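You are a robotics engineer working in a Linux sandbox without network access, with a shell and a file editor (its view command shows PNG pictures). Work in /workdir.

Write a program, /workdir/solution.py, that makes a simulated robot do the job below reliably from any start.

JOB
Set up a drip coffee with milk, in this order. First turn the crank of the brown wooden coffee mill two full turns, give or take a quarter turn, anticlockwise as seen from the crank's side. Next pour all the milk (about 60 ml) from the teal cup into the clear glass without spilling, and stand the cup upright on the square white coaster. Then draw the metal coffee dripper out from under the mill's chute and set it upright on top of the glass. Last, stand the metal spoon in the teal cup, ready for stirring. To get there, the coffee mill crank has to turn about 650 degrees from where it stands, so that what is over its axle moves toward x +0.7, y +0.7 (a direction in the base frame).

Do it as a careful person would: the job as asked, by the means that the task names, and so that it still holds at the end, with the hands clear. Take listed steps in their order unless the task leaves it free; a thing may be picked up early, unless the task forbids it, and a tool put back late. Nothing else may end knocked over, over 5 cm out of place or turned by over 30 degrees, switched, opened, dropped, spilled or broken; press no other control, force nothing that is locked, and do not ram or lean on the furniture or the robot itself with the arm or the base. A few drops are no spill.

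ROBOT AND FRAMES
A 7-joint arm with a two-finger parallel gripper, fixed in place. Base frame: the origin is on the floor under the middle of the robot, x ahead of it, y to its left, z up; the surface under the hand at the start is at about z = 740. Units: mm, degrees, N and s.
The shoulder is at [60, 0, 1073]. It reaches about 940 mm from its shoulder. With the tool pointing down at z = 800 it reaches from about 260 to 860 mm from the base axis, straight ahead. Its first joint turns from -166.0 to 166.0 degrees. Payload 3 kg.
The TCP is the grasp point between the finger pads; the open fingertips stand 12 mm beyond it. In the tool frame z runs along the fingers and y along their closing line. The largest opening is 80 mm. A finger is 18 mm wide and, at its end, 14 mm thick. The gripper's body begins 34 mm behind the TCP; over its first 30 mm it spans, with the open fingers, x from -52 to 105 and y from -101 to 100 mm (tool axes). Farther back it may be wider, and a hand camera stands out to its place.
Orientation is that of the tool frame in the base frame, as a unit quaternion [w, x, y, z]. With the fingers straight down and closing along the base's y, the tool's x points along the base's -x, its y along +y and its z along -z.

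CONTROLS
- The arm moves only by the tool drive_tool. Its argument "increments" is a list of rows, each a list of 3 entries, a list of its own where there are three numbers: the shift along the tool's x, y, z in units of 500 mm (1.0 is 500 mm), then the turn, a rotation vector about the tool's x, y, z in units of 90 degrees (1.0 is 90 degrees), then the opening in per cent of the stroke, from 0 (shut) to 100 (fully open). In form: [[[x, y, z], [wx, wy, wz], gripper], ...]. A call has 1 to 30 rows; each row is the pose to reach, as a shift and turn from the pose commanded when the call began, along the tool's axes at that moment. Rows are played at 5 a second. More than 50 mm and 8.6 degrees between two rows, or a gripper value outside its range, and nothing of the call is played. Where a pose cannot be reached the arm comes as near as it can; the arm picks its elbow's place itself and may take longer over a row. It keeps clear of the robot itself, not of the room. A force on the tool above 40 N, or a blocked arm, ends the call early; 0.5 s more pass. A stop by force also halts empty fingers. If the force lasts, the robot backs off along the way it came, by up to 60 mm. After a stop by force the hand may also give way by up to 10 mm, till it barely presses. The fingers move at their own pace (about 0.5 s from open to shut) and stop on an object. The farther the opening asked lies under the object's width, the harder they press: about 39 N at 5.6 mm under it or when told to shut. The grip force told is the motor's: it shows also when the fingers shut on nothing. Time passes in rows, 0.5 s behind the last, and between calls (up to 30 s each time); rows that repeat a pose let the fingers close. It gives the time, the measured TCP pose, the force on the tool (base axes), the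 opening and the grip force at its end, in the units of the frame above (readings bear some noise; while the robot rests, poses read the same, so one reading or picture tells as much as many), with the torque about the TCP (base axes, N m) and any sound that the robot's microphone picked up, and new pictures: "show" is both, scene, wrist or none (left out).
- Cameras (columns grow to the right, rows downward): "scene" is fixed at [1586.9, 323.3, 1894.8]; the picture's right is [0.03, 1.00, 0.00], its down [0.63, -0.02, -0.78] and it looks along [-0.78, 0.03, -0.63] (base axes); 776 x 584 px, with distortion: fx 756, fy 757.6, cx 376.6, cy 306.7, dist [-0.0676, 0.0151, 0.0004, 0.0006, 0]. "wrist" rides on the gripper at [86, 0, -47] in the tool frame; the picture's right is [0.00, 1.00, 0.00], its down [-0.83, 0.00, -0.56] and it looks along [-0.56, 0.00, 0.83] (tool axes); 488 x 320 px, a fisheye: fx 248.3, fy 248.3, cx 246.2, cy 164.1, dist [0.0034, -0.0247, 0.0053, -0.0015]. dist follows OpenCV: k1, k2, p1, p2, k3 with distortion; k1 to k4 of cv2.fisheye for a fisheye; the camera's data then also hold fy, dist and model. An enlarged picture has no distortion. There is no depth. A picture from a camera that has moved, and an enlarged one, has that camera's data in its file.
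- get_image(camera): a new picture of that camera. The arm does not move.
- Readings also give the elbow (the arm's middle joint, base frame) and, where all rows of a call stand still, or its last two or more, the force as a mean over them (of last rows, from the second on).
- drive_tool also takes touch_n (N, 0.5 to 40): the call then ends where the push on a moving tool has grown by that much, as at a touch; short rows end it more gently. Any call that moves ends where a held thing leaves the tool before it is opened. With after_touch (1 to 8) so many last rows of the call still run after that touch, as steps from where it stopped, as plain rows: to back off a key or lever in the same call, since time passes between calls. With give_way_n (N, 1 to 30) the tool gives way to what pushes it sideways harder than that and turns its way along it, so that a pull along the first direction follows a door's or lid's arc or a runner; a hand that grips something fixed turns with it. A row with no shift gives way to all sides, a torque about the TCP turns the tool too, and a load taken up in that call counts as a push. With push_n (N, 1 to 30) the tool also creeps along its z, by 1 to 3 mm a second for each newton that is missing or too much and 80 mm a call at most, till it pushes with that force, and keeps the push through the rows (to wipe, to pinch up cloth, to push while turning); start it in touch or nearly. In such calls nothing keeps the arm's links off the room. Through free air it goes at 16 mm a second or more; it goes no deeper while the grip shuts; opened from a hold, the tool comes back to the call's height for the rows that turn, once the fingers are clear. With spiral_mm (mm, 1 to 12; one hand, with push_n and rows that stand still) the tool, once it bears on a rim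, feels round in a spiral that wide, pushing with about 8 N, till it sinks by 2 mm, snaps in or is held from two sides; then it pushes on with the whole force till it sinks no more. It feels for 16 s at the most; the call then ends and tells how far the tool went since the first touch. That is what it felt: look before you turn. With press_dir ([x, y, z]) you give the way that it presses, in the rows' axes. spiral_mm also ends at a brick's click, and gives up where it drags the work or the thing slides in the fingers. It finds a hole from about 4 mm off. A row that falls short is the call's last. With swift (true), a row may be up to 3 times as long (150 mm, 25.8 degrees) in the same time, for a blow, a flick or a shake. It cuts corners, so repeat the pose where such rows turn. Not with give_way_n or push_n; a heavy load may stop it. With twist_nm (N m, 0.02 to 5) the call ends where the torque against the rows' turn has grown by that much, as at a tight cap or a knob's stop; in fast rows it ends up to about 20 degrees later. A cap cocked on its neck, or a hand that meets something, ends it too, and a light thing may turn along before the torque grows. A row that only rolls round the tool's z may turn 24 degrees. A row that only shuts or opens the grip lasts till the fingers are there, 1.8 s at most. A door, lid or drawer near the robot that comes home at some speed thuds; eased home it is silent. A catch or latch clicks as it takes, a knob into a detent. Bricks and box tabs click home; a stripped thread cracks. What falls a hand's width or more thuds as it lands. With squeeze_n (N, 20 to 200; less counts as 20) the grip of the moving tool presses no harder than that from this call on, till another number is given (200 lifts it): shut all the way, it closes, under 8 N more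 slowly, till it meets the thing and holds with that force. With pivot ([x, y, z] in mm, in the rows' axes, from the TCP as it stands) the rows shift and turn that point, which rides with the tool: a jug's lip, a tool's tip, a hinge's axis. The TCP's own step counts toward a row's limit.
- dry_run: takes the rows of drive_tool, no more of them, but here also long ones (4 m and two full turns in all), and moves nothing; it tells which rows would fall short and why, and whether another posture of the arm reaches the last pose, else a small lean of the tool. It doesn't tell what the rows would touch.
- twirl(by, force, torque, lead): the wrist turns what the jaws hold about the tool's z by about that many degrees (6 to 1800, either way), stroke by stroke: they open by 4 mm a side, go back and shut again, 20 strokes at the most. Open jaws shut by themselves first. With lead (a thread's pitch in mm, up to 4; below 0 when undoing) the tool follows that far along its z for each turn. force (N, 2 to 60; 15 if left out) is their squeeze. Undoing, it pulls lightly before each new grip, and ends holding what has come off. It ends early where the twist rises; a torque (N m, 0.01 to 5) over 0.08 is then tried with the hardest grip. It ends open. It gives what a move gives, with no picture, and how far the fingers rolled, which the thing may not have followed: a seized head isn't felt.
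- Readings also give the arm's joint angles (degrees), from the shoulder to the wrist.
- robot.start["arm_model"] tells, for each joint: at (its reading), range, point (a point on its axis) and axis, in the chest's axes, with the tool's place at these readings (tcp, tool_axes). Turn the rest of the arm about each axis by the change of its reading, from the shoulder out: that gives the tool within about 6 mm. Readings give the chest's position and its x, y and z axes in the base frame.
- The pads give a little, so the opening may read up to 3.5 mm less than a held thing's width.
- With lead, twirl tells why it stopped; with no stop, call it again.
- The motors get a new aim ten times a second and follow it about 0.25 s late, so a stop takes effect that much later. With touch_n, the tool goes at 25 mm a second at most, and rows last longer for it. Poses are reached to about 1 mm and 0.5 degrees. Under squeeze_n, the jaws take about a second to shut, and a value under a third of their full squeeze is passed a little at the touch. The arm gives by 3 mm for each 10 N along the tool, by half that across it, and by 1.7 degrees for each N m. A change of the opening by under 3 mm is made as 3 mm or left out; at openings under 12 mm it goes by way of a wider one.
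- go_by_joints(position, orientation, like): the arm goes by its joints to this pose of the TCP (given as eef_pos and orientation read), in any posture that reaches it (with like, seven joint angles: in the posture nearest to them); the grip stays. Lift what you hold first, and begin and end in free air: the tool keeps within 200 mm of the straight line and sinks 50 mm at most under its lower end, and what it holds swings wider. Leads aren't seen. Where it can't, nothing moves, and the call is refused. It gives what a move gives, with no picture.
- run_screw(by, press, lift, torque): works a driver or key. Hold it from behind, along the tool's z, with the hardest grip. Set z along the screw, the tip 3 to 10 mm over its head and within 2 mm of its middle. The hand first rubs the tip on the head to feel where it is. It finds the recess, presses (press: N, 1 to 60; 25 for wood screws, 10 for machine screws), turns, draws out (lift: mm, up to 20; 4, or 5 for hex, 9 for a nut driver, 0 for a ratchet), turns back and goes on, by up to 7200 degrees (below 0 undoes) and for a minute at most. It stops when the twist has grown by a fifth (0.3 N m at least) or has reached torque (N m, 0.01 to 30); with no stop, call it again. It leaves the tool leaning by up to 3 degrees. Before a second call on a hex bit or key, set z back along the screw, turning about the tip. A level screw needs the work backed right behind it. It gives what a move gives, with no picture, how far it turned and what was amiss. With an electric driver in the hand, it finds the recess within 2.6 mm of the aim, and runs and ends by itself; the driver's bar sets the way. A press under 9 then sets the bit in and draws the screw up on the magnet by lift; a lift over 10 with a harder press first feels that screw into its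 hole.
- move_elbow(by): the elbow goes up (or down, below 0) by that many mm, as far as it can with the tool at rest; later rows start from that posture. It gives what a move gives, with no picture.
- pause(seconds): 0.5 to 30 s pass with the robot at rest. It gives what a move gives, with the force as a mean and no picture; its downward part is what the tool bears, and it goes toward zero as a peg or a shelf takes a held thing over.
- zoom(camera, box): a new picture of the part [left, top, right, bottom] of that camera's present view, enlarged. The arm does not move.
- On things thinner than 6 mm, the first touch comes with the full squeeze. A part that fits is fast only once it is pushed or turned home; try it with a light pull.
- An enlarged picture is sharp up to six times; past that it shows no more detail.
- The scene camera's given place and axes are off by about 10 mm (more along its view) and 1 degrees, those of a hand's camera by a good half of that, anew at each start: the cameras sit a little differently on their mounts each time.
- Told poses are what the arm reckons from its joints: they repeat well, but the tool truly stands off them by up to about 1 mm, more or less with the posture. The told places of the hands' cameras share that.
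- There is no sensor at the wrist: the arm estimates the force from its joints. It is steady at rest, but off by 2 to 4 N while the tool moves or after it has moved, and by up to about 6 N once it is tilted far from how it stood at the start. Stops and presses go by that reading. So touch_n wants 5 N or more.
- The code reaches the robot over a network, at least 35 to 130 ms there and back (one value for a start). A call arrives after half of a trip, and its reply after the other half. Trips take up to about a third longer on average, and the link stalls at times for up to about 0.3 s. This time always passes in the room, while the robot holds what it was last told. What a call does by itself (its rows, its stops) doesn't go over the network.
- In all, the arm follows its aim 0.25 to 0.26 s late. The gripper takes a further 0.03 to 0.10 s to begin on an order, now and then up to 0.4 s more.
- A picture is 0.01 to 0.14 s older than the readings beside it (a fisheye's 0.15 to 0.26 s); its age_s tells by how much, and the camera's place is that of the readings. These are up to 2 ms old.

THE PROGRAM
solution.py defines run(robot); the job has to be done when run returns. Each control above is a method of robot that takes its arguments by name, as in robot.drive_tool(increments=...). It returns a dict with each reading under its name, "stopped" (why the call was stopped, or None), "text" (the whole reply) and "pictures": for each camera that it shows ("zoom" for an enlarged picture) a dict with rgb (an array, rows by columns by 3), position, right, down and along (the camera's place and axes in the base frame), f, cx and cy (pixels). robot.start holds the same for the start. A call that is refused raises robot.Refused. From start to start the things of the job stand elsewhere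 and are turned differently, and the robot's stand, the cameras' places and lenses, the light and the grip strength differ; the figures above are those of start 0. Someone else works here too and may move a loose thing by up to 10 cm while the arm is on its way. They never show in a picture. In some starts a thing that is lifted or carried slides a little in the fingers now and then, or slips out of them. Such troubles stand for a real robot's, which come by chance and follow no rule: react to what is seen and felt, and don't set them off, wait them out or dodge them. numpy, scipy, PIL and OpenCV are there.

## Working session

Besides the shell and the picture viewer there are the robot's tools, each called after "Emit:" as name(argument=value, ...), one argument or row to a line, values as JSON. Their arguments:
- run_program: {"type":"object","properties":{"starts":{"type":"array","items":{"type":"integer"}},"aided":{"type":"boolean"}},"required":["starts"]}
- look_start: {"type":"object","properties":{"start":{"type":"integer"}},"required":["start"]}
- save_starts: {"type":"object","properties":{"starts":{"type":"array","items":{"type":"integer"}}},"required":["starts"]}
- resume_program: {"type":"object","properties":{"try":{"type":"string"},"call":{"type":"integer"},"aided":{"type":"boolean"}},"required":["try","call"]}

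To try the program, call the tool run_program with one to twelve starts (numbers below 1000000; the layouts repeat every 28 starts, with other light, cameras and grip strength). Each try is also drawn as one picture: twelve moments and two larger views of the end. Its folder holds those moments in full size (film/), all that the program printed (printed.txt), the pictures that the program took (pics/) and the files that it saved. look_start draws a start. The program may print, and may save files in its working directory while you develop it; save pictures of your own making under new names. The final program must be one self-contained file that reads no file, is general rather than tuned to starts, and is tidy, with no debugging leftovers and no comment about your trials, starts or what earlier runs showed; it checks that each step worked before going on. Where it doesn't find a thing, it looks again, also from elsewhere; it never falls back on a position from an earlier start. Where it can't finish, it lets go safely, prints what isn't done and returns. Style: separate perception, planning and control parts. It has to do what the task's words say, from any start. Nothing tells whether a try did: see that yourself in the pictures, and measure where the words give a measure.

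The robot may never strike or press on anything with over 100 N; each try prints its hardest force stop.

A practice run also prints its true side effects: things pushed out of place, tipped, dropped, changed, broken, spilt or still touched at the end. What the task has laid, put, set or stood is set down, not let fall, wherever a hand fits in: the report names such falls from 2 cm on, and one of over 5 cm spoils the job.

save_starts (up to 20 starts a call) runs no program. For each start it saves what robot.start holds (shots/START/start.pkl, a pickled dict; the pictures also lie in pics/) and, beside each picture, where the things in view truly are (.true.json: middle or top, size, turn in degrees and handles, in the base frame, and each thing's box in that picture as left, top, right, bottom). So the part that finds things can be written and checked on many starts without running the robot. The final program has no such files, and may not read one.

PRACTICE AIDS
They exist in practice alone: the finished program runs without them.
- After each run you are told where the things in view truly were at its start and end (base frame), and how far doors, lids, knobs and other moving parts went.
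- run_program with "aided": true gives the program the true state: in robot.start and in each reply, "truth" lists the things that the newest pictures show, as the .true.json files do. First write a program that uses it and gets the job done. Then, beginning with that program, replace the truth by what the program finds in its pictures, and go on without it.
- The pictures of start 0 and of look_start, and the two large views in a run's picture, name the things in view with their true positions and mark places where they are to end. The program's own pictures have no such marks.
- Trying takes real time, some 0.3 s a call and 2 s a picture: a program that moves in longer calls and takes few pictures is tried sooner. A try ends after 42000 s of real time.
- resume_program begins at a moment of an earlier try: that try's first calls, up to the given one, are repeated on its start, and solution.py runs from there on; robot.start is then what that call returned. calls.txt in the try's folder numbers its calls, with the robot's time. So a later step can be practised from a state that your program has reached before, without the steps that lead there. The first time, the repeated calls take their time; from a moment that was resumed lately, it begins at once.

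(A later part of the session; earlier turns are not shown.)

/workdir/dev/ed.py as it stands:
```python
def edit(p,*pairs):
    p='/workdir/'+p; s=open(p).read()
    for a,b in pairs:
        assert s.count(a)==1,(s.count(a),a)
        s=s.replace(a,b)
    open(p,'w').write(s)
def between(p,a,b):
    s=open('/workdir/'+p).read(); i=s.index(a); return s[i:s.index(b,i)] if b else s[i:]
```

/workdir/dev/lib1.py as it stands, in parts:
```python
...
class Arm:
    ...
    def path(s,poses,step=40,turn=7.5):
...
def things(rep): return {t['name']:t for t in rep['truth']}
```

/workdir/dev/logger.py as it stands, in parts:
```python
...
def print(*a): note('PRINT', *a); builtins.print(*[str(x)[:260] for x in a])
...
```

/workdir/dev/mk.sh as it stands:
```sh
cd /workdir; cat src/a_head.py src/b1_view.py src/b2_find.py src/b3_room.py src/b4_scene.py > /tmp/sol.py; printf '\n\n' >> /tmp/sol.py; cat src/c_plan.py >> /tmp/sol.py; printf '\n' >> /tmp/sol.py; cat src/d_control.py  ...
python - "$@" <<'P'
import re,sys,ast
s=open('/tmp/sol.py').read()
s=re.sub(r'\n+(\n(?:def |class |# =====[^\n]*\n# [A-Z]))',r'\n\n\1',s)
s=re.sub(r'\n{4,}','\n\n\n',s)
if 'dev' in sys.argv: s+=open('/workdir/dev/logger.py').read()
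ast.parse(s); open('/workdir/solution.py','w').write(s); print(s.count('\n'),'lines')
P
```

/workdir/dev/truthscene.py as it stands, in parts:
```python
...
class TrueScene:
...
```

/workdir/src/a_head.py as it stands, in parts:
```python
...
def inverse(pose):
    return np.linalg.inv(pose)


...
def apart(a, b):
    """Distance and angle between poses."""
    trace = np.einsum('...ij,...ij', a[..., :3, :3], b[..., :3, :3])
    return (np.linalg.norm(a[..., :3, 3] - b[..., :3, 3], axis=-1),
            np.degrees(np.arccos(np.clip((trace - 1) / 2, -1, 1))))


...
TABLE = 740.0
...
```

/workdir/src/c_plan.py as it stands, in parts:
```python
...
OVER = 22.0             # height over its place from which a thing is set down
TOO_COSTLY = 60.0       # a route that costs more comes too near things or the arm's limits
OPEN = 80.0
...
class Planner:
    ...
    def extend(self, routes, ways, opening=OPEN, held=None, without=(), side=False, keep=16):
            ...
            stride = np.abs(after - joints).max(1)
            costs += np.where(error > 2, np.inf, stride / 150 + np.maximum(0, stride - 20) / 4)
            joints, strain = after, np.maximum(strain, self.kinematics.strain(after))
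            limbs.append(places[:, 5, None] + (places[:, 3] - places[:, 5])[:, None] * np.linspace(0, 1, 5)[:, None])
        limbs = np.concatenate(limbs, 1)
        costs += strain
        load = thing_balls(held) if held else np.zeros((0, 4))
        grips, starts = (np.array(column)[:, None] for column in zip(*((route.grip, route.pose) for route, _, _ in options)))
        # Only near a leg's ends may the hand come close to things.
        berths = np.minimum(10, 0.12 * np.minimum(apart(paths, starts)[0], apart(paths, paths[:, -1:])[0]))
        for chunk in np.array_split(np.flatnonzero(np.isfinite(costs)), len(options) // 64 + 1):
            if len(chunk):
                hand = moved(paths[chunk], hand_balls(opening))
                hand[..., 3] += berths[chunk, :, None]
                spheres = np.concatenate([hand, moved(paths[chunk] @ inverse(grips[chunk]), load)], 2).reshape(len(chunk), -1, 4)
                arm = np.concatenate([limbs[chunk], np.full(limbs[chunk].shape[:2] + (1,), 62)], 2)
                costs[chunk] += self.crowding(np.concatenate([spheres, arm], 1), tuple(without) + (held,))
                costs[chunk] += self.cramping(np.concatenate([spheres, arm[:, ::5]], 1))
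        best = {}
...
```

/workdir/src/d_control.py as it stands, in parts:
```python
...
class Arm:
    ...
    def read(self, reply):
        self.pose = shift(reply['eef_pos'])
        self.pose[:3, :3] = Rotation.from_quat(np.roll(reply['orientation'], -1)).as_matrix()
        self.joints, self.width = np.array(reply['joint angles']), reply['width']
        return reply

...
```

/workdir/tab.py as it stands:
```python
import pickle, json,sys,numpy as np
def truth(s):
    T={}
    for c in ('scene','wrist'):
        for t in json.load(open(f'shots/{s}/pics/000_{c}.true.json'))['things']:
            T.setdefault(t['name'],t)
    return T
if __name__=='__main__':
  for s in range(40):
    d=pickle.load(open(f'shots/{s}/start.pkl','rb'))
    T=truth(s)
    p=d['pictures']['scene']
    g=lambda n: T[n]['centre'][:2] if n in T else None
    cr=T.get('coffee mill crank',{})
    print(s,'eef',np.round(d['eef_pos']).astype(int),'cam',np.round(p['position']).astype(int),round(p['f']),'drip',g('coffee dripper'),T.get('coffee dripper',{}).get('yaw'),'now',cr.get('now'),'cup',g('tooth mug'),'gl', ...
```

```bash
cd /workdir; sed -i 's/berths = np.minimum(10, 0.12 \*/berths = np.minimum(7, 0.1 */; s/TOO_COSTLY = 60.0 /TOO_COSTLY = 70.0 /' src/c_plan.py; (V=1 python dev/plantest.py s 0 22 26 > /tmp/o1 2>&1 & V=1 python dev/plantest.py kc 4 20 7 24 > /tmp/o2 2>&1; wait); cat /tmp/o1 /tmp/o2 | grep -v "k130\|k200\|k280\|aside" | cut -c1-260
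```

```text
0  spoon   cost 32.6 1.4s in (190,-115,390|az-90 p52) [ 52 -24  10 137 -33  80 -64] -> (233,-115,41|az-90 p52) (118,110,250|az-106 p52) (204,170,270|az-131 p129) (227,150,206|az-131 p129) [ 10  25  31 115  44  28 -94] 6:1.9 3:28.4 25:31.4 16:32.2 13:32.6
  park    cost 48.2 5.7s in (190,-115,390|az-90 p52) [ 52 -24  10 137 -33  80 -64] -> (233,-115,41|az-90 p52) (198,-121,38|az-85 p52) (168,-123,71|az-85 p52) [ 50  14  10 147 -61  47 -25] 6:0.6 4:1.5 43:16.7 40:38.7 1:46.9 6:4.4 6:4.6 40:5.0 16:5.8 8:7.2 1:45.
  spoon2  cost 2.3 1.8s in (178,-122,390|az-85 p64) [ 51 -28   8 140 -23  74 -75] -> (208,-120,41|az-85 p64) (127,107,250|az-106 p64) (202,163,261|az-106 p140) (239,153,189|az-106 p140) [   9   35   26  102   46   55 -119] 24:0.9 20:1.0 40:1.5 16:2.1 15:2.3

22  spoon FAIL ['0:-1.0', '0:-1.0', '0:-1.0', '0:-1.0', '0:-1.0']  park    cost 52.8 8.6s in (358,-114,390|az90 p59) [  8  -3  -5 113  22  91  44] -> (315,-114,41|az90 p52) (232,118,38|az-105 p52) (203,126,71|az-105 p52) [ 32  45  15  93 -53  67 -43] 7:0.5 5:0
  spoon2  cost 6.9 1.4s in (340,90,390|az75 p64) [21 20 -6 84 27 84 70] -> (311,98,41|az75 p64) (175,156,250|az-119 p64) (267,190,270|az-119 p140) (301,170,199|az-119 p140) [ -11   44   38   91   33   53 -108] 8:2.3 7:4.5 40:5.1 16:6.5 14:6.9

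26  spoon FAIL ['0:-1.0', '0:-1.0', '0:-1.0', '0:-1.0', '0:-1.0']  park    cost 29.3 6.1s in (357,-115,390|az90 p59) [ 19 -14  -6 126  24  86  53] -> (314,-115,41|az90 p52) (354,-12,38|az175 p52) (356,18,71|az175 p52) [31 44  0 91 -5 83 -7] 7:0.5 7:0.5 55:3.4 
  spoon2  cost 12.0 1.4s in (344,-125,390|az35 p52) [ 32 -36 -16 151  32  50 100] -> (347,-82,41|az-5 p52) (334,75,250|az100 p52) (265,138,261|az100 p129) (234,132,197|az100 p129) [ 89  34 -44 109 -24  45 102] 20:3.2 18:5.6 40:10.8 16:11.7 16:12.0

4  k70     cost 19.9 0.2s in (-131,-16,390|az-90 p58) [  2 -38   3 159 -72  73  12] -> (-111,46,161|az-90 p58) [-21   0   6 152 -83  49  25] 3:1.2 1:19.9
  k340 FAIL ['0:-1.0', '0:-1.0']  cup     cost 12.2 3.4s in (314,35,390|az-81 p40) [-75 -22   1 143 -63  43 -85] -> (370,44,110|az-81 p40) (101,160,210|az-68 p40) (162,210,145|az-75 p74) (197,201,149|az-115 p148) [-149   82   72  128  -25   21 -116] 24:0.8 20:
  coast   cost 4.4 0.2s in   -> (276,82,210|az126 p40) (236,53,119|az126 p40) (187,17,111|az126 p40) (218,40,136|az126 p40) [-91  29  14 111  10  88  18] 3:2.0 12:4.1 6:4.3 5:4.4

20  k70     cost 15.2 0.2s in (-111,-16,390|az-90 p58) [ 82  -9   2 133 -79  65  14] -> (-111,46,161|az-90 p58) [ 81  22  -5 121 -74  49  12] 1:0.7 1:15.2
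  k340    cost 15.5 0.2s in (-111,-78,390|az-90 p70) [ 81 -22   2 143 -64  51  -3] -> (-111,-24,194|az-90 p70) [ 85   7  -9 139 -91  41  28] 1:0.3 1:15.5
  cup     cost 7.0 3.2s in (214,58,390|az32 p40) [ 33  -8  -5 129  63  41  86] -> (183,106,110|az32 p40) (409,99,210|az57 p40) (359,161,145|az64 p74) (323,159,149|az104 p148) [ 91  77 -62 111  47  -6  77] 24:0.8 20:0.9 30:2.3 16:7.0
  coast   cost 22.7 0.1s in   -> (411,-2,210|az-1 p40) (384,54,209|az-26 p40) (411,108,111|az-26 p40) (394,74,136|az-26 p40) [ 41  32 -21 108 160  10  32] 5:1.7 11:3.8 5:11.6 5:22.7

7  k70     cost 13.9 0.2s in (-111,-16,390|az-90 p58) [ 99   5   3 117 -70  80  15] -> (-111,46,161|az-90 p58) [ 93  30  -1 108 -62  62  11] 1:0.3 1:13.9
  k340    cost 14.4 0.2s in (-111,-78,390|az-90 p70) [ 99  -8   4 127 -58  68   5] -> (-111,-24,194|az-90 p70) [101  15  -5 127 -73  53  25] 1:0.2 1:14.4
  cup     cost 13.3 3.3s in (371,23,390|az71 p52) [ 24  -8  -6 122  38  75  69] -> (328,37,110|az71 p52) (173,71,210|az164 p52) (128,6,143|az171 p86) (140,-25,147|az-148 p160) [  23    7   23  158  134   61 -135] 24:0.8 20:0.9 34:2.4 6:13.3
  coast   cost 3.5 0.3s in   -> (418,153,210|az69 p52) (371,171,119|az69 p52) (315,191,111|az69 p52) (344,181,143|az69 p52) [ 24  32   6 105  47  51  61] 9:2.8 29:3.4 15:3.4 15:3.5

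24  k70     cost 14.9 0.2s in (-111,-16,390|az-90 p58) [ 76  -2   4 126 -80  62  12] -> (-111,46,161|az-90 p58) [ 80  28  -7 113 -72  47   8] 2:0.4 2:14.9
  k340    cost 15.8 0.2s in (-111,-78,390|az-90 p70) [ 76 -15   2 137 -66  48  -5] -> (-111,-24,194|az-90 p70) [ 87  13 -14 131 -90  37  25] 1:0.3 1:15.8
  cup     cost 8.1 2.6s in (189,-107,390|az56 p40) [ 26 -20  -7 139  54  65  72] -> (141,-75,110|az56 p40) (414,131,210|az59 p40) (362,191,145|az66 p74) (327,188,149|az105 p148) [ 84  83 -66  94  35   2  89] 24:0.9 20:1.0 27:2.5 13:8.1
  coast   cost 12.3 0.1s in   -> (393,-65,210|az0 p40) (393,-15,119|az0 p40) (393,44,111|az0 p40) (393,6,136|az0 p40) [ 27  27  -9 118 117  26  46] 4:1.6 9:2.5 5:5.3 5:12.3
```

```bash
cd /workdir; V=1 python dev/plantest.py s 22 | cut -c1-700; python - <<'E'
import sys; sys.path.insert(0,'/workdir')
from tab import truth
for f in ('src/a_head.py','dev/truthscene.py'): exec(open('/workdir/'+f).read())
sc=TrueScene(truth(22)); print({k:(inverse(sc.at['mill'])@v)[:3,3].round() for k,v in sc.at.items()})
E
```

```text
22  spoon FAIL ['0:-1.0', '0:-1.0', '0:-1.0', '0:-1.0', '0:-1.0']  park    cost 51.3 9.4s in (315,-114,390|az90 p89) [ 18 -19  -1 130   0  69  62] -> (335,-114,39|az90 p89) (155,-90,36|az115 p89) (155,-90,79|az115 p89) [ 26  11  11 151  -7  18  63] 7:0.5 17:0.8 14:7.3 14:41.8 1:42.2 3:2.9 7:3.7 18:8.2 12:8.8 12:9.1 1:56.5 24:3.7 30:4.1 40:5.6 16:6.8 13:8.4 1:46.2 8:2.3 18:3.6 40:3.9 16:5.2 15:5.6
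  spoon2  cost 9.1 1.4s in (24,-151,390|az-64 p52) [ 65 -35   9 147 -35  72 -76] -> (45,-141,41|az-64 p52) (202,105,250|az-89 p52) (265,181,270|az-89 p129) (297,181,206|az-89 p129) [  13   51   13   62   25   85 -120] 3:2.9 7:3.7 18:8.2 12:8.8 12:9.1

{'cup': array([348.,  30.,   0.]), 'glass': array([238., -16.,   0.]), 'coaster': array([283., 182.,   0.]), 'dripper': array([  0., -15.,  12.]), 'spoon': array([ 301., -115.,    0.]), 'mill': array([0., 0., 0.]), 'crank': array([  0.,  -5., 142.])}
```

```bash
cd /workdir; cat > /tmp/e6.py <<'E'
exec(open('/workdir/dev/ed.py').read())
edit('src/c_plan.py',('''        # Only near a leg's ends may the hand come close to things.
        berths = np.minimum(7, 0.1 * np.minimum(apart(paths, starts)[0], apart(paths, paths[:, -1:])[0]))
''','''        # Only near a leg's ends and down at the table may the hand come close to things.
        leeway = np.min([apart(paths, starts)[0], apart(paths, paths[:, -1:])[0], paths[..., 2, 3] - TABLE - 15], 0)
        berths = np.clip(leeway / 10, 0, 7)
'''))
E
python /tmp/e6.py; (python dev/plantest.py s 22 26 12 > /tmp/o1 2>&1 & python dev/plantest.py s 5 10 0 > /tmp/o2 2>&1; wait); cat /tmp/o1 /tmp/o2; sh dev/mk.sh dev
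```

```text
22  spoon FAIL  park 26.2(6s) spoon2 5.5(1s)
26  spoon FAIL  park 20.8(7s) spoon2 12.4(2s)
12 spoon 42.8(1s) park 11.0(13s) spoon2 3.9(2s)
5  spoon FAIL  park 10.1(8s) spoon2 3.4(2s)
10 spoon 17.5(2s) park 9.8(16s) spoon2 3.0(2s)
0 spoon 5.4(2s)
1737 lines
```

Emit:
run_program(
  starts=[0,1,4,5,7,10,20,22],
  aided=true,
)

```text
start 0: the program crashed; ended at 3 s after 3 calls; force stops 0; side effects: none; picture: runs/019_start0/film.png
truly, at the start (base frame, mm): coffee mill crank middle [240.0, 595.0, 897.0], turned to 70.0 degrees (shut 0.0, open 360.0); tooth mug middle [303.0, 311.0, 790.0], turned 88.0 degrees; glass middle [453.0, 301.0, 788.0], turned 113.0 degrees; blank coaster middle [546.0, 465.0, 742.0], turned -22.0 degrees; coffee dripper middle [269.0, 495.0, 782.0], turned -45.0 degrees; spoon middle [410.0, 212.0, 745.0], turned -45.0 degrees; coffee mill hopper middle [279.0, 506.0, 930.0], turned to 0.0 degrees (shut 0.0, open 5.0); knitting machine crank middle [-13.0, 652.0, 918.0], turned to 0.0 degrees (shut 0.0, open 360.0); knitting machine needle four middle [96.0, 695.0, 915.0], slid to -0.0 (shut 0.0, open 24.0); knitting machine needle five middle [113.0, 699.0, 915.0], slid to -0.0 (shut 0.0, open 24.0); knitting machine needle three middle [78.0, 696.0, 915.0], slid to -0.0 (shut 0.0, open 24.0); knitting machine needle six middle [129.0, 707.0, 915.0], slid to -0.0 (shut 0.0, open 24.0); knitting machine needle two middle [62.0, 702.0, 915.0], slid to -0.0 (shut 0.0, open 24.0); knitting machine needle seven middle [141.0, 720.0, 915.0], slid to -0.0 (shut 0.0, open 24.0); knitting machine needle one middle [48.0, 713.0, 915.0], slid to -0.0 (shut 0.0, open 24.0); coffee mill middle [281.0, 507.0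, 822.0], turned -45.0 degrees
truly, at the end (base frame, mm): coffee mill crank middle [240.0, 595.0, 897.0], turned to 70.0 degrees (shut 0.0, open 360.0); tooth mug middle [303.0, 311.0, 790.0], turned 88.0 degrees; glass middle [453.0, 301.0, 788.0], turned 113.0 degrees; blank coaster middle [546.0, 465.0, 742.0], turned -22.0 degrees; coffee dripper middle [269.0, 495.0, 782.0], turned -45.0 degrees; spoon middle [410.0, 212.0, 745.0], turned -45.0 degrees; coffee mill hopper middle [279.0, 506.0, 930.0], turned to 0.0 degrees (shut 0.0, open 5.0); coffee mill middle [281.0, 507.0, 822.0], turned -45.0 degrees; knitting machine needle six middle [129.0, 707.0, 915.0], slid to -0.0 (shut 0.0, open 24.0); knitting machine needle three middle [78.0, 696.0, 915.0], slid to -0.0 (shut 0.0, open 24.0); knitting machine crank middle [-13.0, 652.0, 918.0], turned to 0.0 degrees (shut 0.0, open 360.0); knitting machine needle seven middle [141.0, 720.0, 915.0], slid to -0.0 (shut 0.0, open 24.0); knitting machine needle two middle [62.0, 702.0, 915.0], slid to -0.0 (shut 0.0, open 24.0); knitting machine needle one middle [48.0, 713.0, 915.0], slid to -0.0 (shut 0.0, open 24.0); knitting machine needle twenty-two middle [37.0, 727.0, 915.0], slid to -0.0 (shut 0.0, open 24.0); knitting machine needle twenty-one middle [31.0, 743.0, 915.0], slid to -0.0 (shut 0.0, open 24.0)
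truly, parts that move: coffee mill crank turns from 0 (shut) to 360 (open) degrees: 70 at the start, 70 to 70 on the way, 70 at the end; coffee mill hopper turns from 0 (shut) to 5 (open) degrees: 0 at the start, 0 to 0 on the way, 0 at the end; knitting machine crank turns from 0 (shut) to 360 (open) degrees: 0 at the start, 0 to 0 on the way, 0 at the end; knitting machine needle four slides from 0 (shut) to 24 (open) mm: -0 at the start, -0 to -0 on the way, -0 at the end; knitting machine needle five slides from 0 (shut) to 24 (open) mm: -0 at the start, -0 to -0 on the way, -0 at the end; knitting machine needle three slides from 0 (shut) to 24 (open) mm: -0 at the start, -0 to -0 on the way, -0 at the end; knitting machine needle six slides from 0 (shut) to 24 (open) mm: -0 at the start, -0 to -0 on the way, -0 at the end; knitting machine needle two slides from 0 (shut) to 24 (open) mm: -0 at the start, -0 to -0 on the way, -0 at the end
Traceback (most recent call last):
  File "solution.py", line 1736, in run
    try: _run(Spy(robot))
         ~~~~^^^^^^^^^^^^
  File "solution.py", line 1636, in run
    barista.work()
    ~~~~~~~~~~~~^^
  File "solution.py", line 1478, in work
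    step()
    ~~~~^^
  File "solution.py", line 1727, in _w
    STEP[0] = _n; note('==', _n, 'call', CALLS[0], 'pic', len(LOG), '%.0fs' % (time.time() - _T0)); return _f(self, *a, **k)
                                                                                                           ~~^^^^^^^^^^^^^^^
  File "solution.py", line 1507, in survey
    overlook((middle - 11, 560, -35, 60), (middle, 450, 180, 104), (middle + 11, 540, 35, 86))
    ~~~~~~~~^^^^^^^^^^^^^^^^^^^^^^^^^^^^^^^^^^^^^^^^^^^^^^^^^^^^^^^^^^^^^^^^^^^^^^^^^^^^^^^^^^
  File "solution.py", line 1506, in overlook
    views.extend(self.views_of(foot + reach * heading(azimuth), 480, [(swing, elevation)]))
                 ~~~~~~~~~~~~~^^^^^^^^^^^^^^^^^^^^^^^^^^^^^^^^^^^^^^^^^^^^^^^^^^^^^^^^^^^^
  File "solution.py", line 1328, in views_of
    views.append(self.picture(target, radius) if radius else self.picture())
                                                             ~~~~~~~~~~~~^^
  File "solution.py", line 1683, in picture
    v = _picture(self, *a)
  File "solution.py", line 1316, in picture
    picture = self.robot.get_image(camera='wrist')['pictures']['wrist']
              ~~~~~~~~~~~~~~~~~~~~^^^^^^^^^^^^^^^^
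  File "solution.py", line 1675, in call
    builtins.print(CALLS[0], name, '%.0f' % (time.time() - _T0), reply.get('t'), np.round(reply['eef_pos']), np.round(reply['joint angles']), np.round(reply['wrist_force']), reply['width'], reply.get('stopped') or '', file=_C, flush=True)
                                                                                          ~~~~~^^^^^^^^^^^
KeyError: 'eef_pos'

start 1: the program crashed; ended at 4 s after 3 calls; force stops 0; side effects: none; picture: runs/019_start1/film.png
truly, at the start (base frame, mm): coffee mill crank middle [489.0, -205.0, 897.0], turned to 70.0 degrees (shut 0.0, open 360.0); tooth mug middle [235.0, -513.0, 790.0], turned -168.0 degrees; glass middle [280.0, -315.0, 788.0], turned 145.0 degrees; blank coaster middle [379.0, -530.0, 742.0], turned -80.0 degrees; coffee dripper middle [389.0, -233.0, 782.0], turned -135.0 degrees; spoon middle [106.0, -375.0, 745.0], turned -135.0 degrees; coffee mill hopper middle [400.0, -244.0, 930.0], turned to 0.0 degrees (shut 0.0, open 5.0); knitting machine needle ten middle [664.0, -117.0, 915.0], slid to -0.0 (shut 0.0, open 24.0); knitting machine crank middle [546.0, 48.0, 918.0], turned to 0.0 degrees (shut 0.0, open 360.0); knitting machine needle ring middle [651.0, -57.0, 897.0], turned to 0.0 degrees (shut 0.0, open 360.0); coffee mill middle [401.0, -246.0, 822.0], turned -135.0 degrees; knitting machine needle fourteen middle [711.0, -70.0, 915.0], slid to -0.0 (shut 0.0, open 24.0); knitting machine middle [683.0, -77.0, 852.0], turned 135.0 degrees; sugar pot lid middle [532.0, -274.0, 807.0], turned to -0.0 degrees (shut 0.0, open 100.0); sugar pot middle [530.0, -276.0, 771.0], turned 135.0 degrees; salt pot lid middle [603.0, -345.0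, 807.0], turned to -0.0 degrees (shut 0.0, open 100.0)
truly, at the end (base frame, mm): coffee mill crank middle [489.0, -205.0, 897.0], turned to 70.0 degrees (shut 0.0, open 360.0); tooth mug middle [235.0, -513.0, 790.0], turned -168.0 degrees; glass middle [280.0, -315.0, 788.0], turned 145.0 degrees; blank coaster middle [379.0, -530.0, 742.0], turned -80.0 degrees; coffee dripper middle [389.0, -233.0, 782.0], turned -135.0 degrees; spoon middle [106.0, -375.0, 745.0], turned -135.0 degrees; coffee mill hopper middle [400.0, -244.0, 930.0], turned to 0.0 degrees (shut 0.0, open 5.0); knitting machine needle six middle [601.0, -94.0, 915.0], slid to -0.0 (shut 0.0, open 24.0); knitting machine needle seven middle [613.0, -106.0, 915.0], slid to -0.0 (shut 0.0, open 24.0); knitting machine needle four middle [589.0, -61.0, 915.0], slid to -0.0 (shut 0.0, open 24.0); knitting machine needle eight middle [629.0, -115.0, 915.0], slid to -0.0 (shut 0.0, open 24.0); knitting machine needle three middle [590.0, -43.0, 915.0], slid to -0.0 (shut 0.0, open 24.0); knitting machine needle two middle [596.0, -27.0, 915.0], slid to -0.0 (shut 0.0, open 24.0); knitting machine needle ten middle [664.0, -117.0, 915.0], slid to -0.0 (shut 0.0, open 24.0); knitting machine needle one middle [607.0, -13.0, 915.0], slid to -0.0 (shut 0.0, open 24.0); knitting machine needle eleven middle [680.0, -111.0, 915.0], slid to -0.0 (shut 0.0, open 24.0)
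truly, parts that move: coffee mill crank turns from 0 (shut) to 360 (open) degrees: 70 at the start, 70 to 70 on the way, 70 at the end; coffee mill hopper turns from 0 (shut) to 5 (open) degrees: 0 at the start, 0 to 0 on the way, 0 at the end; knitting machine needle ten slides from 0 (shut) to 24 (open) mm: -0 at the start, -0 to -0 on the way, -0 at the end; knitting machine crank turns from 0 (shut) to 360 (open) degrees: 0 at the start, 0 to 0 on the way, 0 at the end; knitting machine needle ring turns from 0 (shut) to 360 (open) degrees: 0 at the start, 0 to 0 on the way, 0 at the end; knitting machine needle fourteen slides from 0 (shut) to 24 (open) mm: -0 at the start, -0 to -0 on the way, -0 at the end; sugar pot lid turns from 0 (shut) to 100 (open) degrees: -0 at the start, -0 to -0 on the way, -0 at the end; salt pot lid turns from 0 (shut) to 100 (open) degrees: -0 at the start, -0 to -0 on the way, -0 at the end
Traceback (most recent call last):
  File "solution.py", line 1736, in run
    try: _run(Spy(robot))
         ~~~~^^^^^^^^^^^^
  File "solution.py", line 1636, in run
    barista.work()
    ~~~~~~~~~~~~^^
  File "solution.py", line 1478, in work
    step()
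    ~~~~^^
  File "solution.py", line 1727, in _w
    STEP[0] = _n; note('==', _n, 'call', CALLS[0], 'pic', len(LOG), '%.0fs' % (time.time() - _T0)); return _f(self, *a, **k)
                                                                                                           ~~^^^^^^^^^^^^^^^
  File "solution.py", line 1507, in survey
    overlook((middle - 11, 560, -35, 60), (middle, 450, 180, 104), (middle + 11, 540, 35, 86))
    ~~~~~~~~^^^^^^^^^^^^^^^^^^^^^^^^^^^^^^^^^^^^^^^^^^^^^^^^^^^^^^^^^^^^^^^^^^^^^^^^^^^^^^^^^^
  File "solution.py", line 1506, in overlook
    views.extend(self.views_of(foot + reach * heading(azimuth), 480, [(swing, elevation)]))
                 ~~~~~~~~~~~~~^^^^^^^^^^^^^^^^^^^^^^^^^^^^^^^^^^^^^^^^^^^^^^^^^^^^^^^^^^^^
  File "solution.py", line 1328, in views_of
    views.append(self.picture(target, radius) if radius else self.picture())
                                                             ~~~~~~~~~~~~^^
  File "solution.py", line 1683, in picture
    v = _picture(self, *a)
  File "solution.py", line 1316, in picture
    picture = self.robot.get_image(camera='wrist')['pictures']['wrist']
              ~~~~~~~~~~~~~~~~~~~~^^^^^^^^^^^^^^^^
  File "solution.py", line 1675, in call
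    builtins.print(CALLS[0], name, '%.0f' % (time.time() - _T0), reply.get('t'), np.round(reply['eef_pos']), np.round(reply['joint angles']), np.round(reply['wrist_force']), reply['width'], reply.get('stopped') or '', file=_C, flush=True)
                                                                                          ~~~~~^^^^^^^^^^^
KeyError: 'eef_pos'

start 4: the program crashed; ended at 4 s after 3 calls; force stops 0; side effects: none; picture: runs/019_start4/film.png
truly, at the start (base frame, mm): coffee mill crank middle [418.0, -205.0, 897.0], turned to 70.0 degrees (shut 0.0, open 360.0); tooth mug middle [94.0, -542.0, 790.0], turned 143.0 degrees; glass middle [323.0, -535.0, 788.0], turned -138.0 degrees; blank coaster middle [209.0, -383.0, 742.0], turned -11.0 degrees; coffee dripper middle [318.0, -233.0, 782.0], turned -135.0 degrees; spoon middle [35.0, -375.0, 745.0], turned -135.0 degrees; coffee mill hopper middle [329.0, -244.0, 930.0], turned to 0.0 degrees (shut 0.0, open 5.0); knitting machine needle five middle [522.0, -78.0, 915.0], slid to -0.0 (shut 0.0, open 24.0); knitting machine needle eleven middle [610.0, -111.0, 915.0], slid to -0.0 (shut 0.0, open 24.0); knitting machine needle ring middle [580.0, -56.0, 897.0], turned to 0.0 degrees (shut 0.0, open 360.0); knitting machine crank middle [476.0, 48.0, 918.0], turned to 0.0 degrees (shut 0.0, open 360.0); coffee mill middle [331.0, -246.0, 822.0], turned -135.0 degrees; sugar pot lid middle [461.0, -274.0, 807.0], turned to -0.0 degrees (shut 0.0, open 100.0); knitting machine middle [613.0, -77.0, 852.0], turned 135.0 degrees; salt pot lid middle [532.0, -345.0, 807.0], turned to -0.0 degrees (shut 0.0, open 100.0); sugar pot middle [460.0, -276.0, 771.0], turned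 135.0 degrees
truly, at the end (base frame, mm): coffee mill crank middle [418.0, -205.0, 897.0], turned to 70.0 degrees (shut 0.0, open 360.0); tooth mug middle [94.0, -542.0, 790.0], turned 143.0 degrees; glass middle [323.0, -535.0, 788.0], turned -138.0 degrees; blank coaster middle [209.0, -383.0, 742.0], turned -11.0 degrees; coffee dripper middle [318.0, -233.0, 782.0], turned -135.0 degrees; spoon middle [35.0, -375.0, 745.0], turned -135.0 degrees; knitting machine needle five middle [522.0, -78.0, 915.0], slid to -0.0 (shut 0.0, open 24.0); knitting machine crank middle [476.0, 48.0, 918.0], turned to 0.0 degrees (shut 0.0, open 360.0); knitting machine needle eleven middle [610.0, -111.0, 915.0], slid to -0.0 (shut 0.0, open 24.0); knitting machine needle ring middle [580.0, -56.0, 897.0], turned to 0.0 degrees (shut 0.0, open 360.0); knitting machine middle [613.0, -77.0, 852.0], turned 135.0 degrees; coffee mill hopper middle [329.0, -244.0, 930.0], turned to 0.0 degrees (shut 0.0, open 5.0); sugar pot lid middle [461.0, -274.0, 807.0], turned to -0.0 degrees (shut 0.0, open 100.0); coffee mill middle [331.0, -246.0, 822.0], turned -135.0 degrees; sugar pot middle [460.0, -276.0, 771.0], turned 135.0 degrees; salt pot lid middle [532.0, -345.0, 807.0], turned to -0.0 degrees (shut 0.0, open 100.0)
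truly, parts that move: coffee mill crank turns from 0 (shut) to 360 (open) degrees: 70 at the start, 70 to 70 on the way, 70 at the end; coffee mill hopper turns from 0 (shut) to 5 (open) degrees: 0 at the start, 0 to 0 on the way, 0 at the end; knitting machine needle five slides from 0 (shut) to 24 (open) mm: -0 at the start, -0 to -0 on the way, -0 at the end; knitting machine needle eleven slides from 0 (shut) to 24 (open) mm: -0 at the start, -0 to -0 on the way, -0 at the end; knitting machine needle ring turns from 0 (shut) to 360 (open) degrees: 0 at the start, 0 to 0 on the way, 0 at the end; knitting machine crank turns from 0 (shut) to 360 (open) degrees: 0 at the start, 0 to 0 on the way, 0 at the end; sugar pot lid turns from 0 (shut) to 100 (open) degrees: -0 at the start, -0 to -0 on the way, -0 at the end; salt pot lid turns from 0 (shut) to 100 (open) degrees: -0 at the start, -0 to -0 on the way, -0 at the end
Traceback (most recent call last):
  File "solution.py", line 1736, in run
    try: _run(Spy(robot))
         ~~~~^^^^^^^^^^^^
  File "solution.py", line 1636, in run
    barista.work()
    ~~~~~~~~~~~~^^
  File "solution.py", line 1478, in work
    step()
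    ~~~~^^
  File "solution.py", line 1727, in _w
    STEP[0] = _n; note('==', _n, 'call', CALLS[0], 'pic', len(LOG), '%.0fs' % (time.time() - _T0)); return _f(self, *a, **k)
                                                                                                           ~~^^^^^^^^^^^^^^^
  File "solution.py", line 1507, in survey
    overlook((middle - 11, 560, -35, 60), (middle, 450, 180, 104), (middle + 11, 540, 35, 86))
    ~~~~~~~~^^^^^^^^^^^^^^^^^^^^^^^^^^^^^^^^^^^^^^^^^^^^^^^^^^^^^^^^^^^^^^^^^^^^^^^^^^^^^^^^^^
  File "solution.py", line 1506, in overlook
    views.extend(self.views_of(foot + reach * heading(azimuth), 480, [(swing, elevation)]))
                 ~~~~~~~~~~~~~^^^^^^^^^^^^^^^^^^^^^^^^^^^^^^^^^^^^^^^^^^^^^^^^^^^^^^^^^^^^
  File "solution.py", line 1328, in views_of
    views.append(self.picture(target, radius) if radius else self.picture())
                                                             ~~~~~~~~~~~~^^
  File "solution.py", line 1683, in picture
    v = _picture(self, *a)
  File "solution.py", line 1316, in picture
    picture = self.robot.get_image(camera='wrist')['pictures']['wrist']
              ~~~~~~~~~~~~~~~~~~~~^^^^^^^^^^^^^^^^
  File "solution.py", line 1675, in call
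    builtins.print(CALLS[0], name, '%.0f' % (time.time() - _T0), reply.get('t'), np.round(reply['eef_pos']), np.round(reply['joint angles']), np.round(reply['wrist_force']), reply['width'], reply.get('stopped') or '', file=_C, flush=True)
                                                                                          ~~~~~^^^^^^^^^^^
KeyError: 'eef_pos'

start 5: the program crashed; ended at 4 s after 3 calls; force stops 0; side effects: none; picture: runs/019_start5/film.png
truly, at the start (base frame, mm): coffee mill crank middle [311.0, 524.0, 897.0], turned to 70.0 degrees (shut 0.0, open 360.0); tooth mug middle [727.0, 239.0, 790.0], turned -88.0 degrees; glass middle [463.0, 272.0, 788.0], turned -16.0 degrees; blank coaster middle [639.0, 388.0, 742.0], turned -113.0 degrees; coffee dripper middle [339.0, 424.0, 782.0], turned -45.0 degrees; spoon middle [481.0, 141.0, 745.0], turned -45.0 degrees; noodle pot middle [792.0, 28.0, 880.0], turned 45.0 degrees; camping stove knob middle [736.0, -113.0, 776.0], turned to 0.0 degrees (shut 0.0, open 160.0)
truly, at the end (base frame, mm): coffee mill crank middle [311.0, 524.0, 897.0], turned to 70.0 degrees (shut 0.0, open 360.0); tooth mug middle [727.0, 239.0, 790.0], turned -88.0 degrees; glass middle [463.0, 272.0, 788.0], turned -16.0 degrees; blank coaster middle [639.0, 388.0, 742.0], turned -113.0 degrees; coffee dripper middle [339.0, 424.0, 782.0], turned -45.0 degrees; spoon middle [481.0, 141.0, 745.0], turned -45.0 degrees; coffee mill hopper middle [350.0, 435.0, 930.0], turned to 0.0 degrees (shut 0.0, open 5.0); coffee mill middle [352.0, 437.0, 822.0], turned -45.0 degrees; knitting machine needle five middle [184.0, 628.0, 915.0], slid to -0.0 (shut 0.0, open 24.0); knitting machine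 needle six middle [200.0, 636.0, 915.0], slid to -0.0 (shut 0.0, open 24.0); knitting machine needle four middle [167.0, 624.0, 915.0], slid to -0.0 (shut 0.0, open 24.0); knitting machine needle seven middle [212.0, 649.0, 915.0], slid to -0.0 (shut 0.0, open 24.0); knitting machine needle three middle [149.0, 625.0, 915.0], slid to -0.0 (shut 0.0, open 24.0); knitting machine needle eight middle [221.0, 664.0, 915.0], slid to -0.0 (shut 0.0, open 24.0); sugar pot lid middle [380.0, 567.0, 807.0], turned to -0.0 degrees (shut 0.0, open 100.0); knitting machine needle two middle [133.0, 631.0, 915.0], slid to -0.0 (shut 0.0, open 24.0)
truly, parts that move: coffee mill crank turns from 0 (shut) to 360 (open) degrees: 70 at the start, 70 to 70 on the way, 70 at the end; camping stove knob turns from 0 (shut) to 160 (open) degrees: 0 at the start, 0 to 0 on the way, 0 at the end; coffee mill hopper turns from 0 (shut) to 5 (open) degrees: 0 at the start, 0 to 0 on the way, 0 at the end; sugar pot lid turns from 0 (shut) to 100 (open) degrees: -0 at the start, -0 to -0 on the way, -0 at the end; knitting machine crank turns from 0 (shut) to 360 (open) degrees: 0 at the start, 0 to 0 on the way, 0 at the end; sunday lid turns from 0 (shut) to 95 (open) degrees: -0 at the start, -0 to -0 on the way, -0 at the end; saturday lid turns from 0 (shut) to 95 (open) degrees: -0 at the start, -0 to -0 on the way, -0 at the end; knitting machine needle five slides from 0 (shut) to 24 (open) mm: -0 at the start, -0 to -0 on the way, -0 at the end
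Traceback (most recent call last):
  File "solution.py", line 1736, in run
    try: _run(Spy(robot))
         ~~~~^^^^^^^^^^^^
  File "solution.py", line 1636, in run
    barista.work()
    ~~~~~~~~~~~~^^
  File "solution.py", line 1478, in work
    step()
    ~~~~^^
  File "solution.py", line 1727, in _w
    STEP[0] = _n; note('==', _n, 'call', CALLS[0], 'pic', len(LOG), '%.0fs' % (time.time() - _T0)); return _f(self, *a, **k)
                                                                                                           ~~^^^^^^^^^^^^^^^
  File "solution.py", line 1507, in survey
    overlook((middle - 11, 560, -35, 60), (middle, 450, 180, 104), (middle + 11, 540, 35, 86))
    ~~~~~~~~^^^^^^^^^^^^^^^^^^^^^^^^^^^^^^^^^^^^^^^^^^^^^^^^^^^^^^^^^^^^^^^^^^^^^^^^^^^^^^^^^^
  File "solution.py", line 1506, in overlook
    views.extend(self.views_of(foot + reach * heading(azimuth), 480, [(swing, elevation)]))
                 ~~~~~~~~~~~~~^^^^^^^^^^^^^^^^^^^^^^^^^^^^^^^^^^^^^^^^^^^^^^^^^^^^^^^^^^^^
  File "solution.py", line 1328, in views_of
    views.append(self.picture(target, radius) if radius else self.picture())
                                                             ~~~~~~~~~~~~^^
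  File "solution.py", line 1683, in picture
    v = _picture(self, *a)
  File "solution.py", line 1316, in picture
    picture = self.robot.get_image(camera='wrist')['pictures']['wrist']
              ~~~~~~~~~~~~~~~~~~~~^^^^^^^^^^^^^^^^
  File "solution.py", line 1675, in call
    builtins.print(CALLS[0], name, '%.0f' % (time.time() - _T0), reply.get('t'), np.round(reply['eef_pos']), np.round(reply['joint angles']), np.round(reply['wrist_force']), reply['width'], reply.get('stopped') or '', file=_C, flush=True)
                                                                                          ~~~~~^^^^^^^^^^^
KeyError: 'eef_pos'

start 7: the program crashed; ended at 3 s after 3 calls; force stops 0; side effects: none; picture: runs/019_start7/film.png
truly, at the start (base frame, mm): coffee mill crank middle [169.0, 595.0, 897.0], turned to 70.0 degrees (shut 0.0, open 360.0); tooth mug middle [466.0, 303.0, 790.0], turned 133.0 degrees; glass middle [283.0, 378.0, 788.0], turned -72.0 degrees; blank coaster middle [566.0, 421.0, 742.0], turned -30.0 degrees; coffee dripper middle [198.0, 495.0, 782.0], turned -45.0 degrees; spoon middle [339.0, 212.0, 745.0], turned -45.0 degrees; coffee mill hopper middle [209.0, 506.0, 930.0], turned to 0.0 degrees (shut 0.0, open 5.0); coffee mill middle [210.0, 507.0, 822.0], turned -45.0 degrees; noodle pot middle [651.0, 99.0, 880.0], turned 45.0 degrees; sunday lid middle [336.0, 524.0, 764.0], turned to -0.0 degrees (shut 0.0, open 95.0); saturday lid middle [360.0, 548.0, 764.0], turned to -0.0 degrees (shut 0.0, open 95.0); lime press lever middle [656.0, 628.0, 1127.0], turned to -0.0 degrees (shut 0.0, open 63.0); lime press ram middle [643.0, 615.0, 974.0], slid to -0.0 (shut 0.0, open 49.0)
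truly, at the end (base frame, mm): coffee mill crank middle [169.0, 595.0, 897.0], turned to 70.0 degrees (shut 0.0, open 360.0); tooth mug middle [466.0, 303.0, 790.0], turned 133.0 degrees; glass middle [283.0, 378.0, 788.0], turned -72.0 degrees; blank coaster middle [566.0, 421.0, 742.0], turned -30.0 degrees; coffee dripper middle [198.0, 495.0, 782.0], turned -45.0 degrees; spoon middle [339.0, 212.0, 745.0], turned -45.0 degrees; coffee mill hopper middle [209.0, 506.0, 930.0], turned to 0.0 degrees (shut 0.0, open 5.0); coffee mill middle [210.0, 507.0, 822.0], turned -45.0 degrees; knitting machine needle six middle [58.0, 707.0, 915.0], slid to -0.0 (shut 0.0, open 24.0); knitting machine needle five middle [43.0, 699.0, 915.0], slid to -0.0 (shut 0.0, open 24.0); knitting machine needle four middle [26.0, 695.0, 915.0], slid to -0.0 (shut 0.0, open 24.0); sugar pot lid middle [239.0, 638.0, 807.0], turned to -0.0 degrees (shut 0.0, open 100.0); knitting machine needle three middle [8.0, 696.0, 915.0], slid to -0.0 (shut 0.0, open 24.0); sunday lid middle [336.0, 524.0, 764.0], turned to -0.0 degrees (shut 0.0, open 95.0); knitting machine needle two middle [-9.0, 702.0, 915.0], slid to -0.0 (shut 0.0, open 24.0); saturday lid middle [360.0, 548.0, 764.0], turned to -0.0 degrees (shut 0.0, open 95.0)
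truly, parts that move: coffee mill crank turns from 0 (shut) to 360 (open) degrees: 70 at the start, 70 to 70 on the way, 70 at the end; coffee mill hopper turns from 0 (shut) to 5 (open) degrees: 0 at the start, 0 to 0 on the way, 0 at the end; sunday lid turns from 0 (shut) to 95 (open) degrees: -0 at the start, -0 to -0 on the way, -0 at the end; saturday lid turns from 0 (shut) to 95 (open) degrees: -0 at the start, -0 to -0 on the way, -0 at the end; lime press lever turns from 0 (shut) to 63 (open) degrees: -0 at the start, -0 to -0 on the way, -0 at the end; lime press ram slides from 0 (shut) to 49 (open) mm: -0 at the start, -0 to -0 on the way, -0 at the end; sugar pot lid turns from 0 (shut) to 100 (open) degrees: -0 at the start, -0 to -0 on the way, -0 at the end; knitting machine crank turns from 0 (shut) to 360 (open) degrees: 0 at the start, 0 to 0 on the way, 0 at the end
Traceback (most recent call last):
  File "solution.py", line 1736, in run
    try: _run(Spy(robot))
         ~~~~^^^^^^^^^^^^
  File "solution.py", line 1636, in run
    barista.work()
    ~~~~~~~~~~~~^^
  File "solution.py", line 1478, in work
    step()
    ~~~~^^
  File "solution.py", line 1727, in _w
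    STEP[0] = _n; note('==', _n, 'call', CALLS[0], 'pic', len(LOG), '%.0fs' % (time.time() - _T0)); return _f(self, *a, **k)
                                                                                                           ~~^^^^^^^^^^^^^^^
  File "solution.py", line 1507, in survey
    overlook((middle - 11, 560, -35, 60), (middle, 450, 180, 104), (middle + 11, 540, 35, 86))
    ~~~~~~~~^^^^^^^^^^^^^^^^^^^^^^^^^^^^^^^^^^^^^^^^^^^^^^^^^^^^^^^^^^^^^^^^^^^^^^^^^^^^^^^^^^
  File "solution.py", line 1506, in overlook
    views.extend(self.views_of(foot + reach * heading(azimuth), 480, [(swing, elevation)]))
                 ~~~~~~~~~~~~~^^^^^^^^^^^^^^^^^^^^^^^^^^^^^^^^^^^^^^^^^^^^^^^^^^^^^^^^^^^^
  File "solution.py", line 1328, in views_of
    views.append(self.picture(target, radius) if radius else self.picture())
                                                             ~~~~~~~~~~~~^^
  File "solution.py", line 1683, in picture
    v = _picture(self, *a)
  File "solution.py", line 1316, in picture
    picture = self.robot.get_image(camera='wrist')['pictures']['wrist']
              ~~~~~~~~~~~~~~~~~~~~^^^^^^^^^^^^^^^^
  File "solution.py", line 1675, in call
    builtins.print(CALLS[0], name, '%.0f' % (time.time() - _T0), reply.get('t'), np.round(reply['eef_pos']), np.round(reply['joint angles']), np.round(reply['wrist_force']), reply['width'], reply.get('stopped') or '', file=_C, flush=True)
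                                                                                          ~~~~~^^^^^^^^^^^
KeyError: 'eef_pos'

start 10: the program crashed; ended at 3 s after 3 calls; force stops 0; side effects: none; picture: runs/019_start10/film.png
truly, at the start (base frame, mm): coffee mill crank middle [205.0, 489.0, 897.0], turned to 70.0 degrees (shut 0.0, open 360.0); tooth mug middle [498.0, 310.0, 790.0], turned -69.0 degrees; glass middle [346.0, 301.0, 788.0], turned 145.0 degrees; blank coaster middle [561.0, 178.0, 742.0], turned -145.0 degrees; coffee dripper middle [233.0, 389.0, 782.0], turned -45.0 degrees; spoon middle [375.0, 106.0, 745.0], turned -45.0 degrees; knitting machine needle six middle [94.0, 601.0, 915.0], slid to -0.0 (shut 0.0, open 24.0); knitting machine needle seven middle [106.0, 613.0, 915.0], slid to -0.0 (shut 0.0, open 24.0); knitting machine needle five middle [78.0, 592.0, 915.0], slid to -0.0 (shut 0.0, open 24.0); knitting machine needle eight middle [115.0, 629.0, 915.0], slid to -0.0 (shut 0.0, open 24.0); knitting machine needle four middle [61.0, 589.0, 915.0], slid to -0.0 (shut 0.0, open 24.0); knitting machine needle nine middle [118.0, 646.0, 915.0], slid to -0.0 (shut 0.0, open 24.0); coffee mill hopper middle [244.0, 400.0, 930.0], turned to 0.0 degrees (shut 0.0, open 5.0); knitting machine needle three middle [43.0, 590.0, 915.0], slid to -0.0 (shut 0.0, open 24.0); knitting machine needle ten middle [117.0, 664.0, 915.0], slid to -0.0 (shut 0.0, open 24.0); knitting machine needle two middle [27.0, 596.0, 915.0], slid to -0.0 (shut 0.0, open 24.0)
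truly, at the end (base frame, mm): coffee mill crank middle [205.0, 489.0, 897.0], turned to 70.0 degrees (shut 0.0, open 360.0); tooth mug middle [498.0, 310.0, 790.0], turned -69.0 degrees; glass middle [346.0, 301.0, 788.0], turned 145.0 degrees; blank coaster middle [561.0, 178.0, 742.0], turned -145.0 degrees; coffee dripper middle [233.0, 389.0, 782.0], turned -45.0 degrees; spoon middle [375.0, 106.0, 745.0], turned -45.0 degrees; coffee mill hopper middle [244.0, 400.0, 930.0], turned to 0.0 degrees (shut 0.0, open 5.0); coffee mill middle [246.0, 401.0, 822.0], turned -45.0 degrees; knitting machine needle six middle [94.0, 601.0, 915.0], slid to -0.0 (shut 0.0, open 24.0); knitting machine needle five middle [78.0, 592.0, 915.0], slid to -0.0 (shut 0.0, open 24.0); sugar pot lid middle [274.0, 532.0, 807.0], turned to -0.0 degrees (shut 0.0, open 100.0); knitting machine needle eight middle [115.0, 629.0, 915.0], slid to -0.0 (shut 0.0, open 24.0); knitting machine needle four middle [61.0, 589.0, 915.0], slid to -0.0 (shut 0.0, open 24.0); knitting machine needle nine middle [118.0, 646.0, 915.0], slid to -0.0 (shut 0.0, open 24.0); knitting machine needle three middle [43.0, 590.0, 915.0], slid to -0.0 (shut 0.0, open 24.0); sunday lid middle [371.0, 418.0, 764.0], turned to -0.0 degrees (shut 0.0, open 95.0)
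truly, parts that move: coffee mill crank turns from 0 (shut) to 360 (open) degrees: 70 at the start, 70 to 70 on the way, 70 at the end; knitting machine needle six slides from 0 (shut) to 24 (open) mm: -0 at the start, -0 to -0 on the way, -0 at the end; knitting machine needle seven slides from 0 (shut) to 24 (open) mm: -0 at the start, -0 to -0 on the way, -0 at the end; knitting machine needle five slides from 0 (shut) to 24 (open) mm: -0 at the start, -0 to -0 on the way, -0 at the end; knitting machine needle eight slides from 0 (shut) to 24 (open) mm: -0 at the start, -0 to -0 on the way, -0 at the end; knitting machine needle four slides from 0 (shut) to 24 (open) mm: -0 at the start, -0 to -0 on the way, -0 at the end; knitting machine needle nine slides from 0 (shut) to 24 (open) mm: -0 at the start, -0 to -0 on the way, -0 at the end; coffee mill hopper turns from 0 (shut) to 5 (open) degrees: 0 at the start, 0 to 0 on the way, 0 at the end
Traceback (most recent call last):
  File "solution.py", line 1736, in run
    try: _run(Spy(robot))
         ~~~~^^^^^^^^^^^^
  File "solution.py", line 1636, in run
    barista.work()
    ~~~~~~~~~~~~^^
  File "solution.py", line 1478, in work
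    step()
    ~~~~^^
  File "solution.py", line 1727, in _w
    STEP[0] = _n; note('==', _n, 'call', CALLS[0], 'pic', len(LOG), '%.0fs' % (time.time() - _T0)); return _f(self, *a, **k)
                                                                                                           ~~^^^^^^^^^^^^^^^
  File "solution.py", line 1507, in survey
    overlook((middle - 11, 560, -35, 60), (middle, 450, 180, 104), (middle + 11, 540, 35, 86))
    ~~~~~~~~^^^^^^^^^^^^^^^^^^^^^^^^^^^^^^^^^^^^^^^^^^^^^^^^^^^^^^^^^^^^^^^^^^^^^^^^^^^^^^^^^^
  File "solution.py", line 1506, in overlook
    views.extend(self.views_of(foot + reach * heading(azimuth), 480, [(swing, elevation)]))
                 ~~~~~~~~~~~~~^^^^^^^^^^^^^^^^^^^^^^^^^^^^^^^^^^^^^^^^^^^^^^^^^^^^^^^^^^^^
  File "solution.py", line 1328, in views_of
    views.append(self.picture(target, radius) if radius else self.picture())
                                                             ~~~~~~~~~~~~^^
  File "solution.py", line 1683, in picture
    v = _picture(self, *a)
  File "solution.py", line 1316, in picture
    picture = self.robot.get_image(camera='wrist')['pictures']['wrist']
              ~~~~~~~~~~~~~~~~~~~~^^^^^^^^^^^^^^^^
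  File "solution.py", line 1675, in call
    builtins.print(CALLS[0], name, '%.0f' % (time.time() - _T0), reply.get('t'), np.round(reply['eef_pos']), np.round(reply['joint angles']), np.round(reply['wrist_force']), reply['width'], reply.get('stopped') or '', file=_C, flush=True)
                                                                                          ~~~~~^^^^^^^^^^^
KeyError: 'eef_pos'

start 20: the program crashed; ended at 4 s after 3 calls; force stops 0; side effects: none; picture: runs/019_start20/film.png
truly, at the start (base frame, mm): coffee mill crank middle [311.0, 524.0, 897.0], turned to 70.0 degrees (shut 0.0, open 360.0); tooth mug middle [556.0, 386.0, 790.0], turned -88.0 degrees; glass middle [684.0, 329.0, 788.0], turned -26.0 degrees; blank coaster middle [723.0, 222.0, 742.0], turned 57.0 degrees; coffee dripper middle [339.0, 424.0, 782.0], turned -45.0 degrees; spoon middle [481.0, 142.0, 745.0], turned -45.0 degrees; noodle pot middle [792.0, 29.0, 880.0], turned 45.0 degrees; camping stove knob middle [736.0, -113.0, 776.0], turned to 0.0 degrees (shut 0.0, open 160.0); camping stove middle [824.0, -3.0, 790.0], turned -45.0 degrees
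truly, at the end (base frame, mm): coffee mill crank middle [311.0, 524.0, 897.0], turned to 70.0 degrees (shut 0.0, open 360.0); tooth mug middle [556.0, 386.0, 790.0], turned -88.0 degrees; glass middle [684.0, 329.0, 788.0], turned -26.0 degrees; blank coaster middle [723.0, 222.0, 742.0], turned 57.0 degrees; coffee dripper middle [339.0, 424.0, 782.0], turned -45.0 degrees; spoon middle [481.0, 142.0, 745.0], turned -45.0 degrees; coffee mill hopper middle [350.0, 435.0, 930.0], turned to 0.0 degrees (shut 0.0, open 5.0); coffee mill middle [352.0, 437.0, 822.0], turned -45.0 degrees; sunday lid middle [477.0, 454.0, 764.0], turned to -0.0 degrees (shut 0.0, open 95.0); sugar pot lid middle [380.0, 567.0, 807.0], turned to -0.0 degrees (shut 0.0, open 100.0); knitting machine needle six middle [200.0, 636.0, 915.0], slid to -0.0 (shut 0.0, open 24.0); knitting machine needle five middle [184.0, 628.0, 915.0], slid to -0.0 (shut 0.0, open 24.0); knitting machine needle four middle [167.0, 624.0, 915.0], slid to -0.0 (shut 0.0, open 24.0); saturday lid middle [501.0, 478.0, 764.0], turned to -0.0 degrees (shut 0.0, open 95.0); knitting machine needle three middle [149.0, 625.0, 915.0], slid to -0.0 (shut 0.0, open 24.0)
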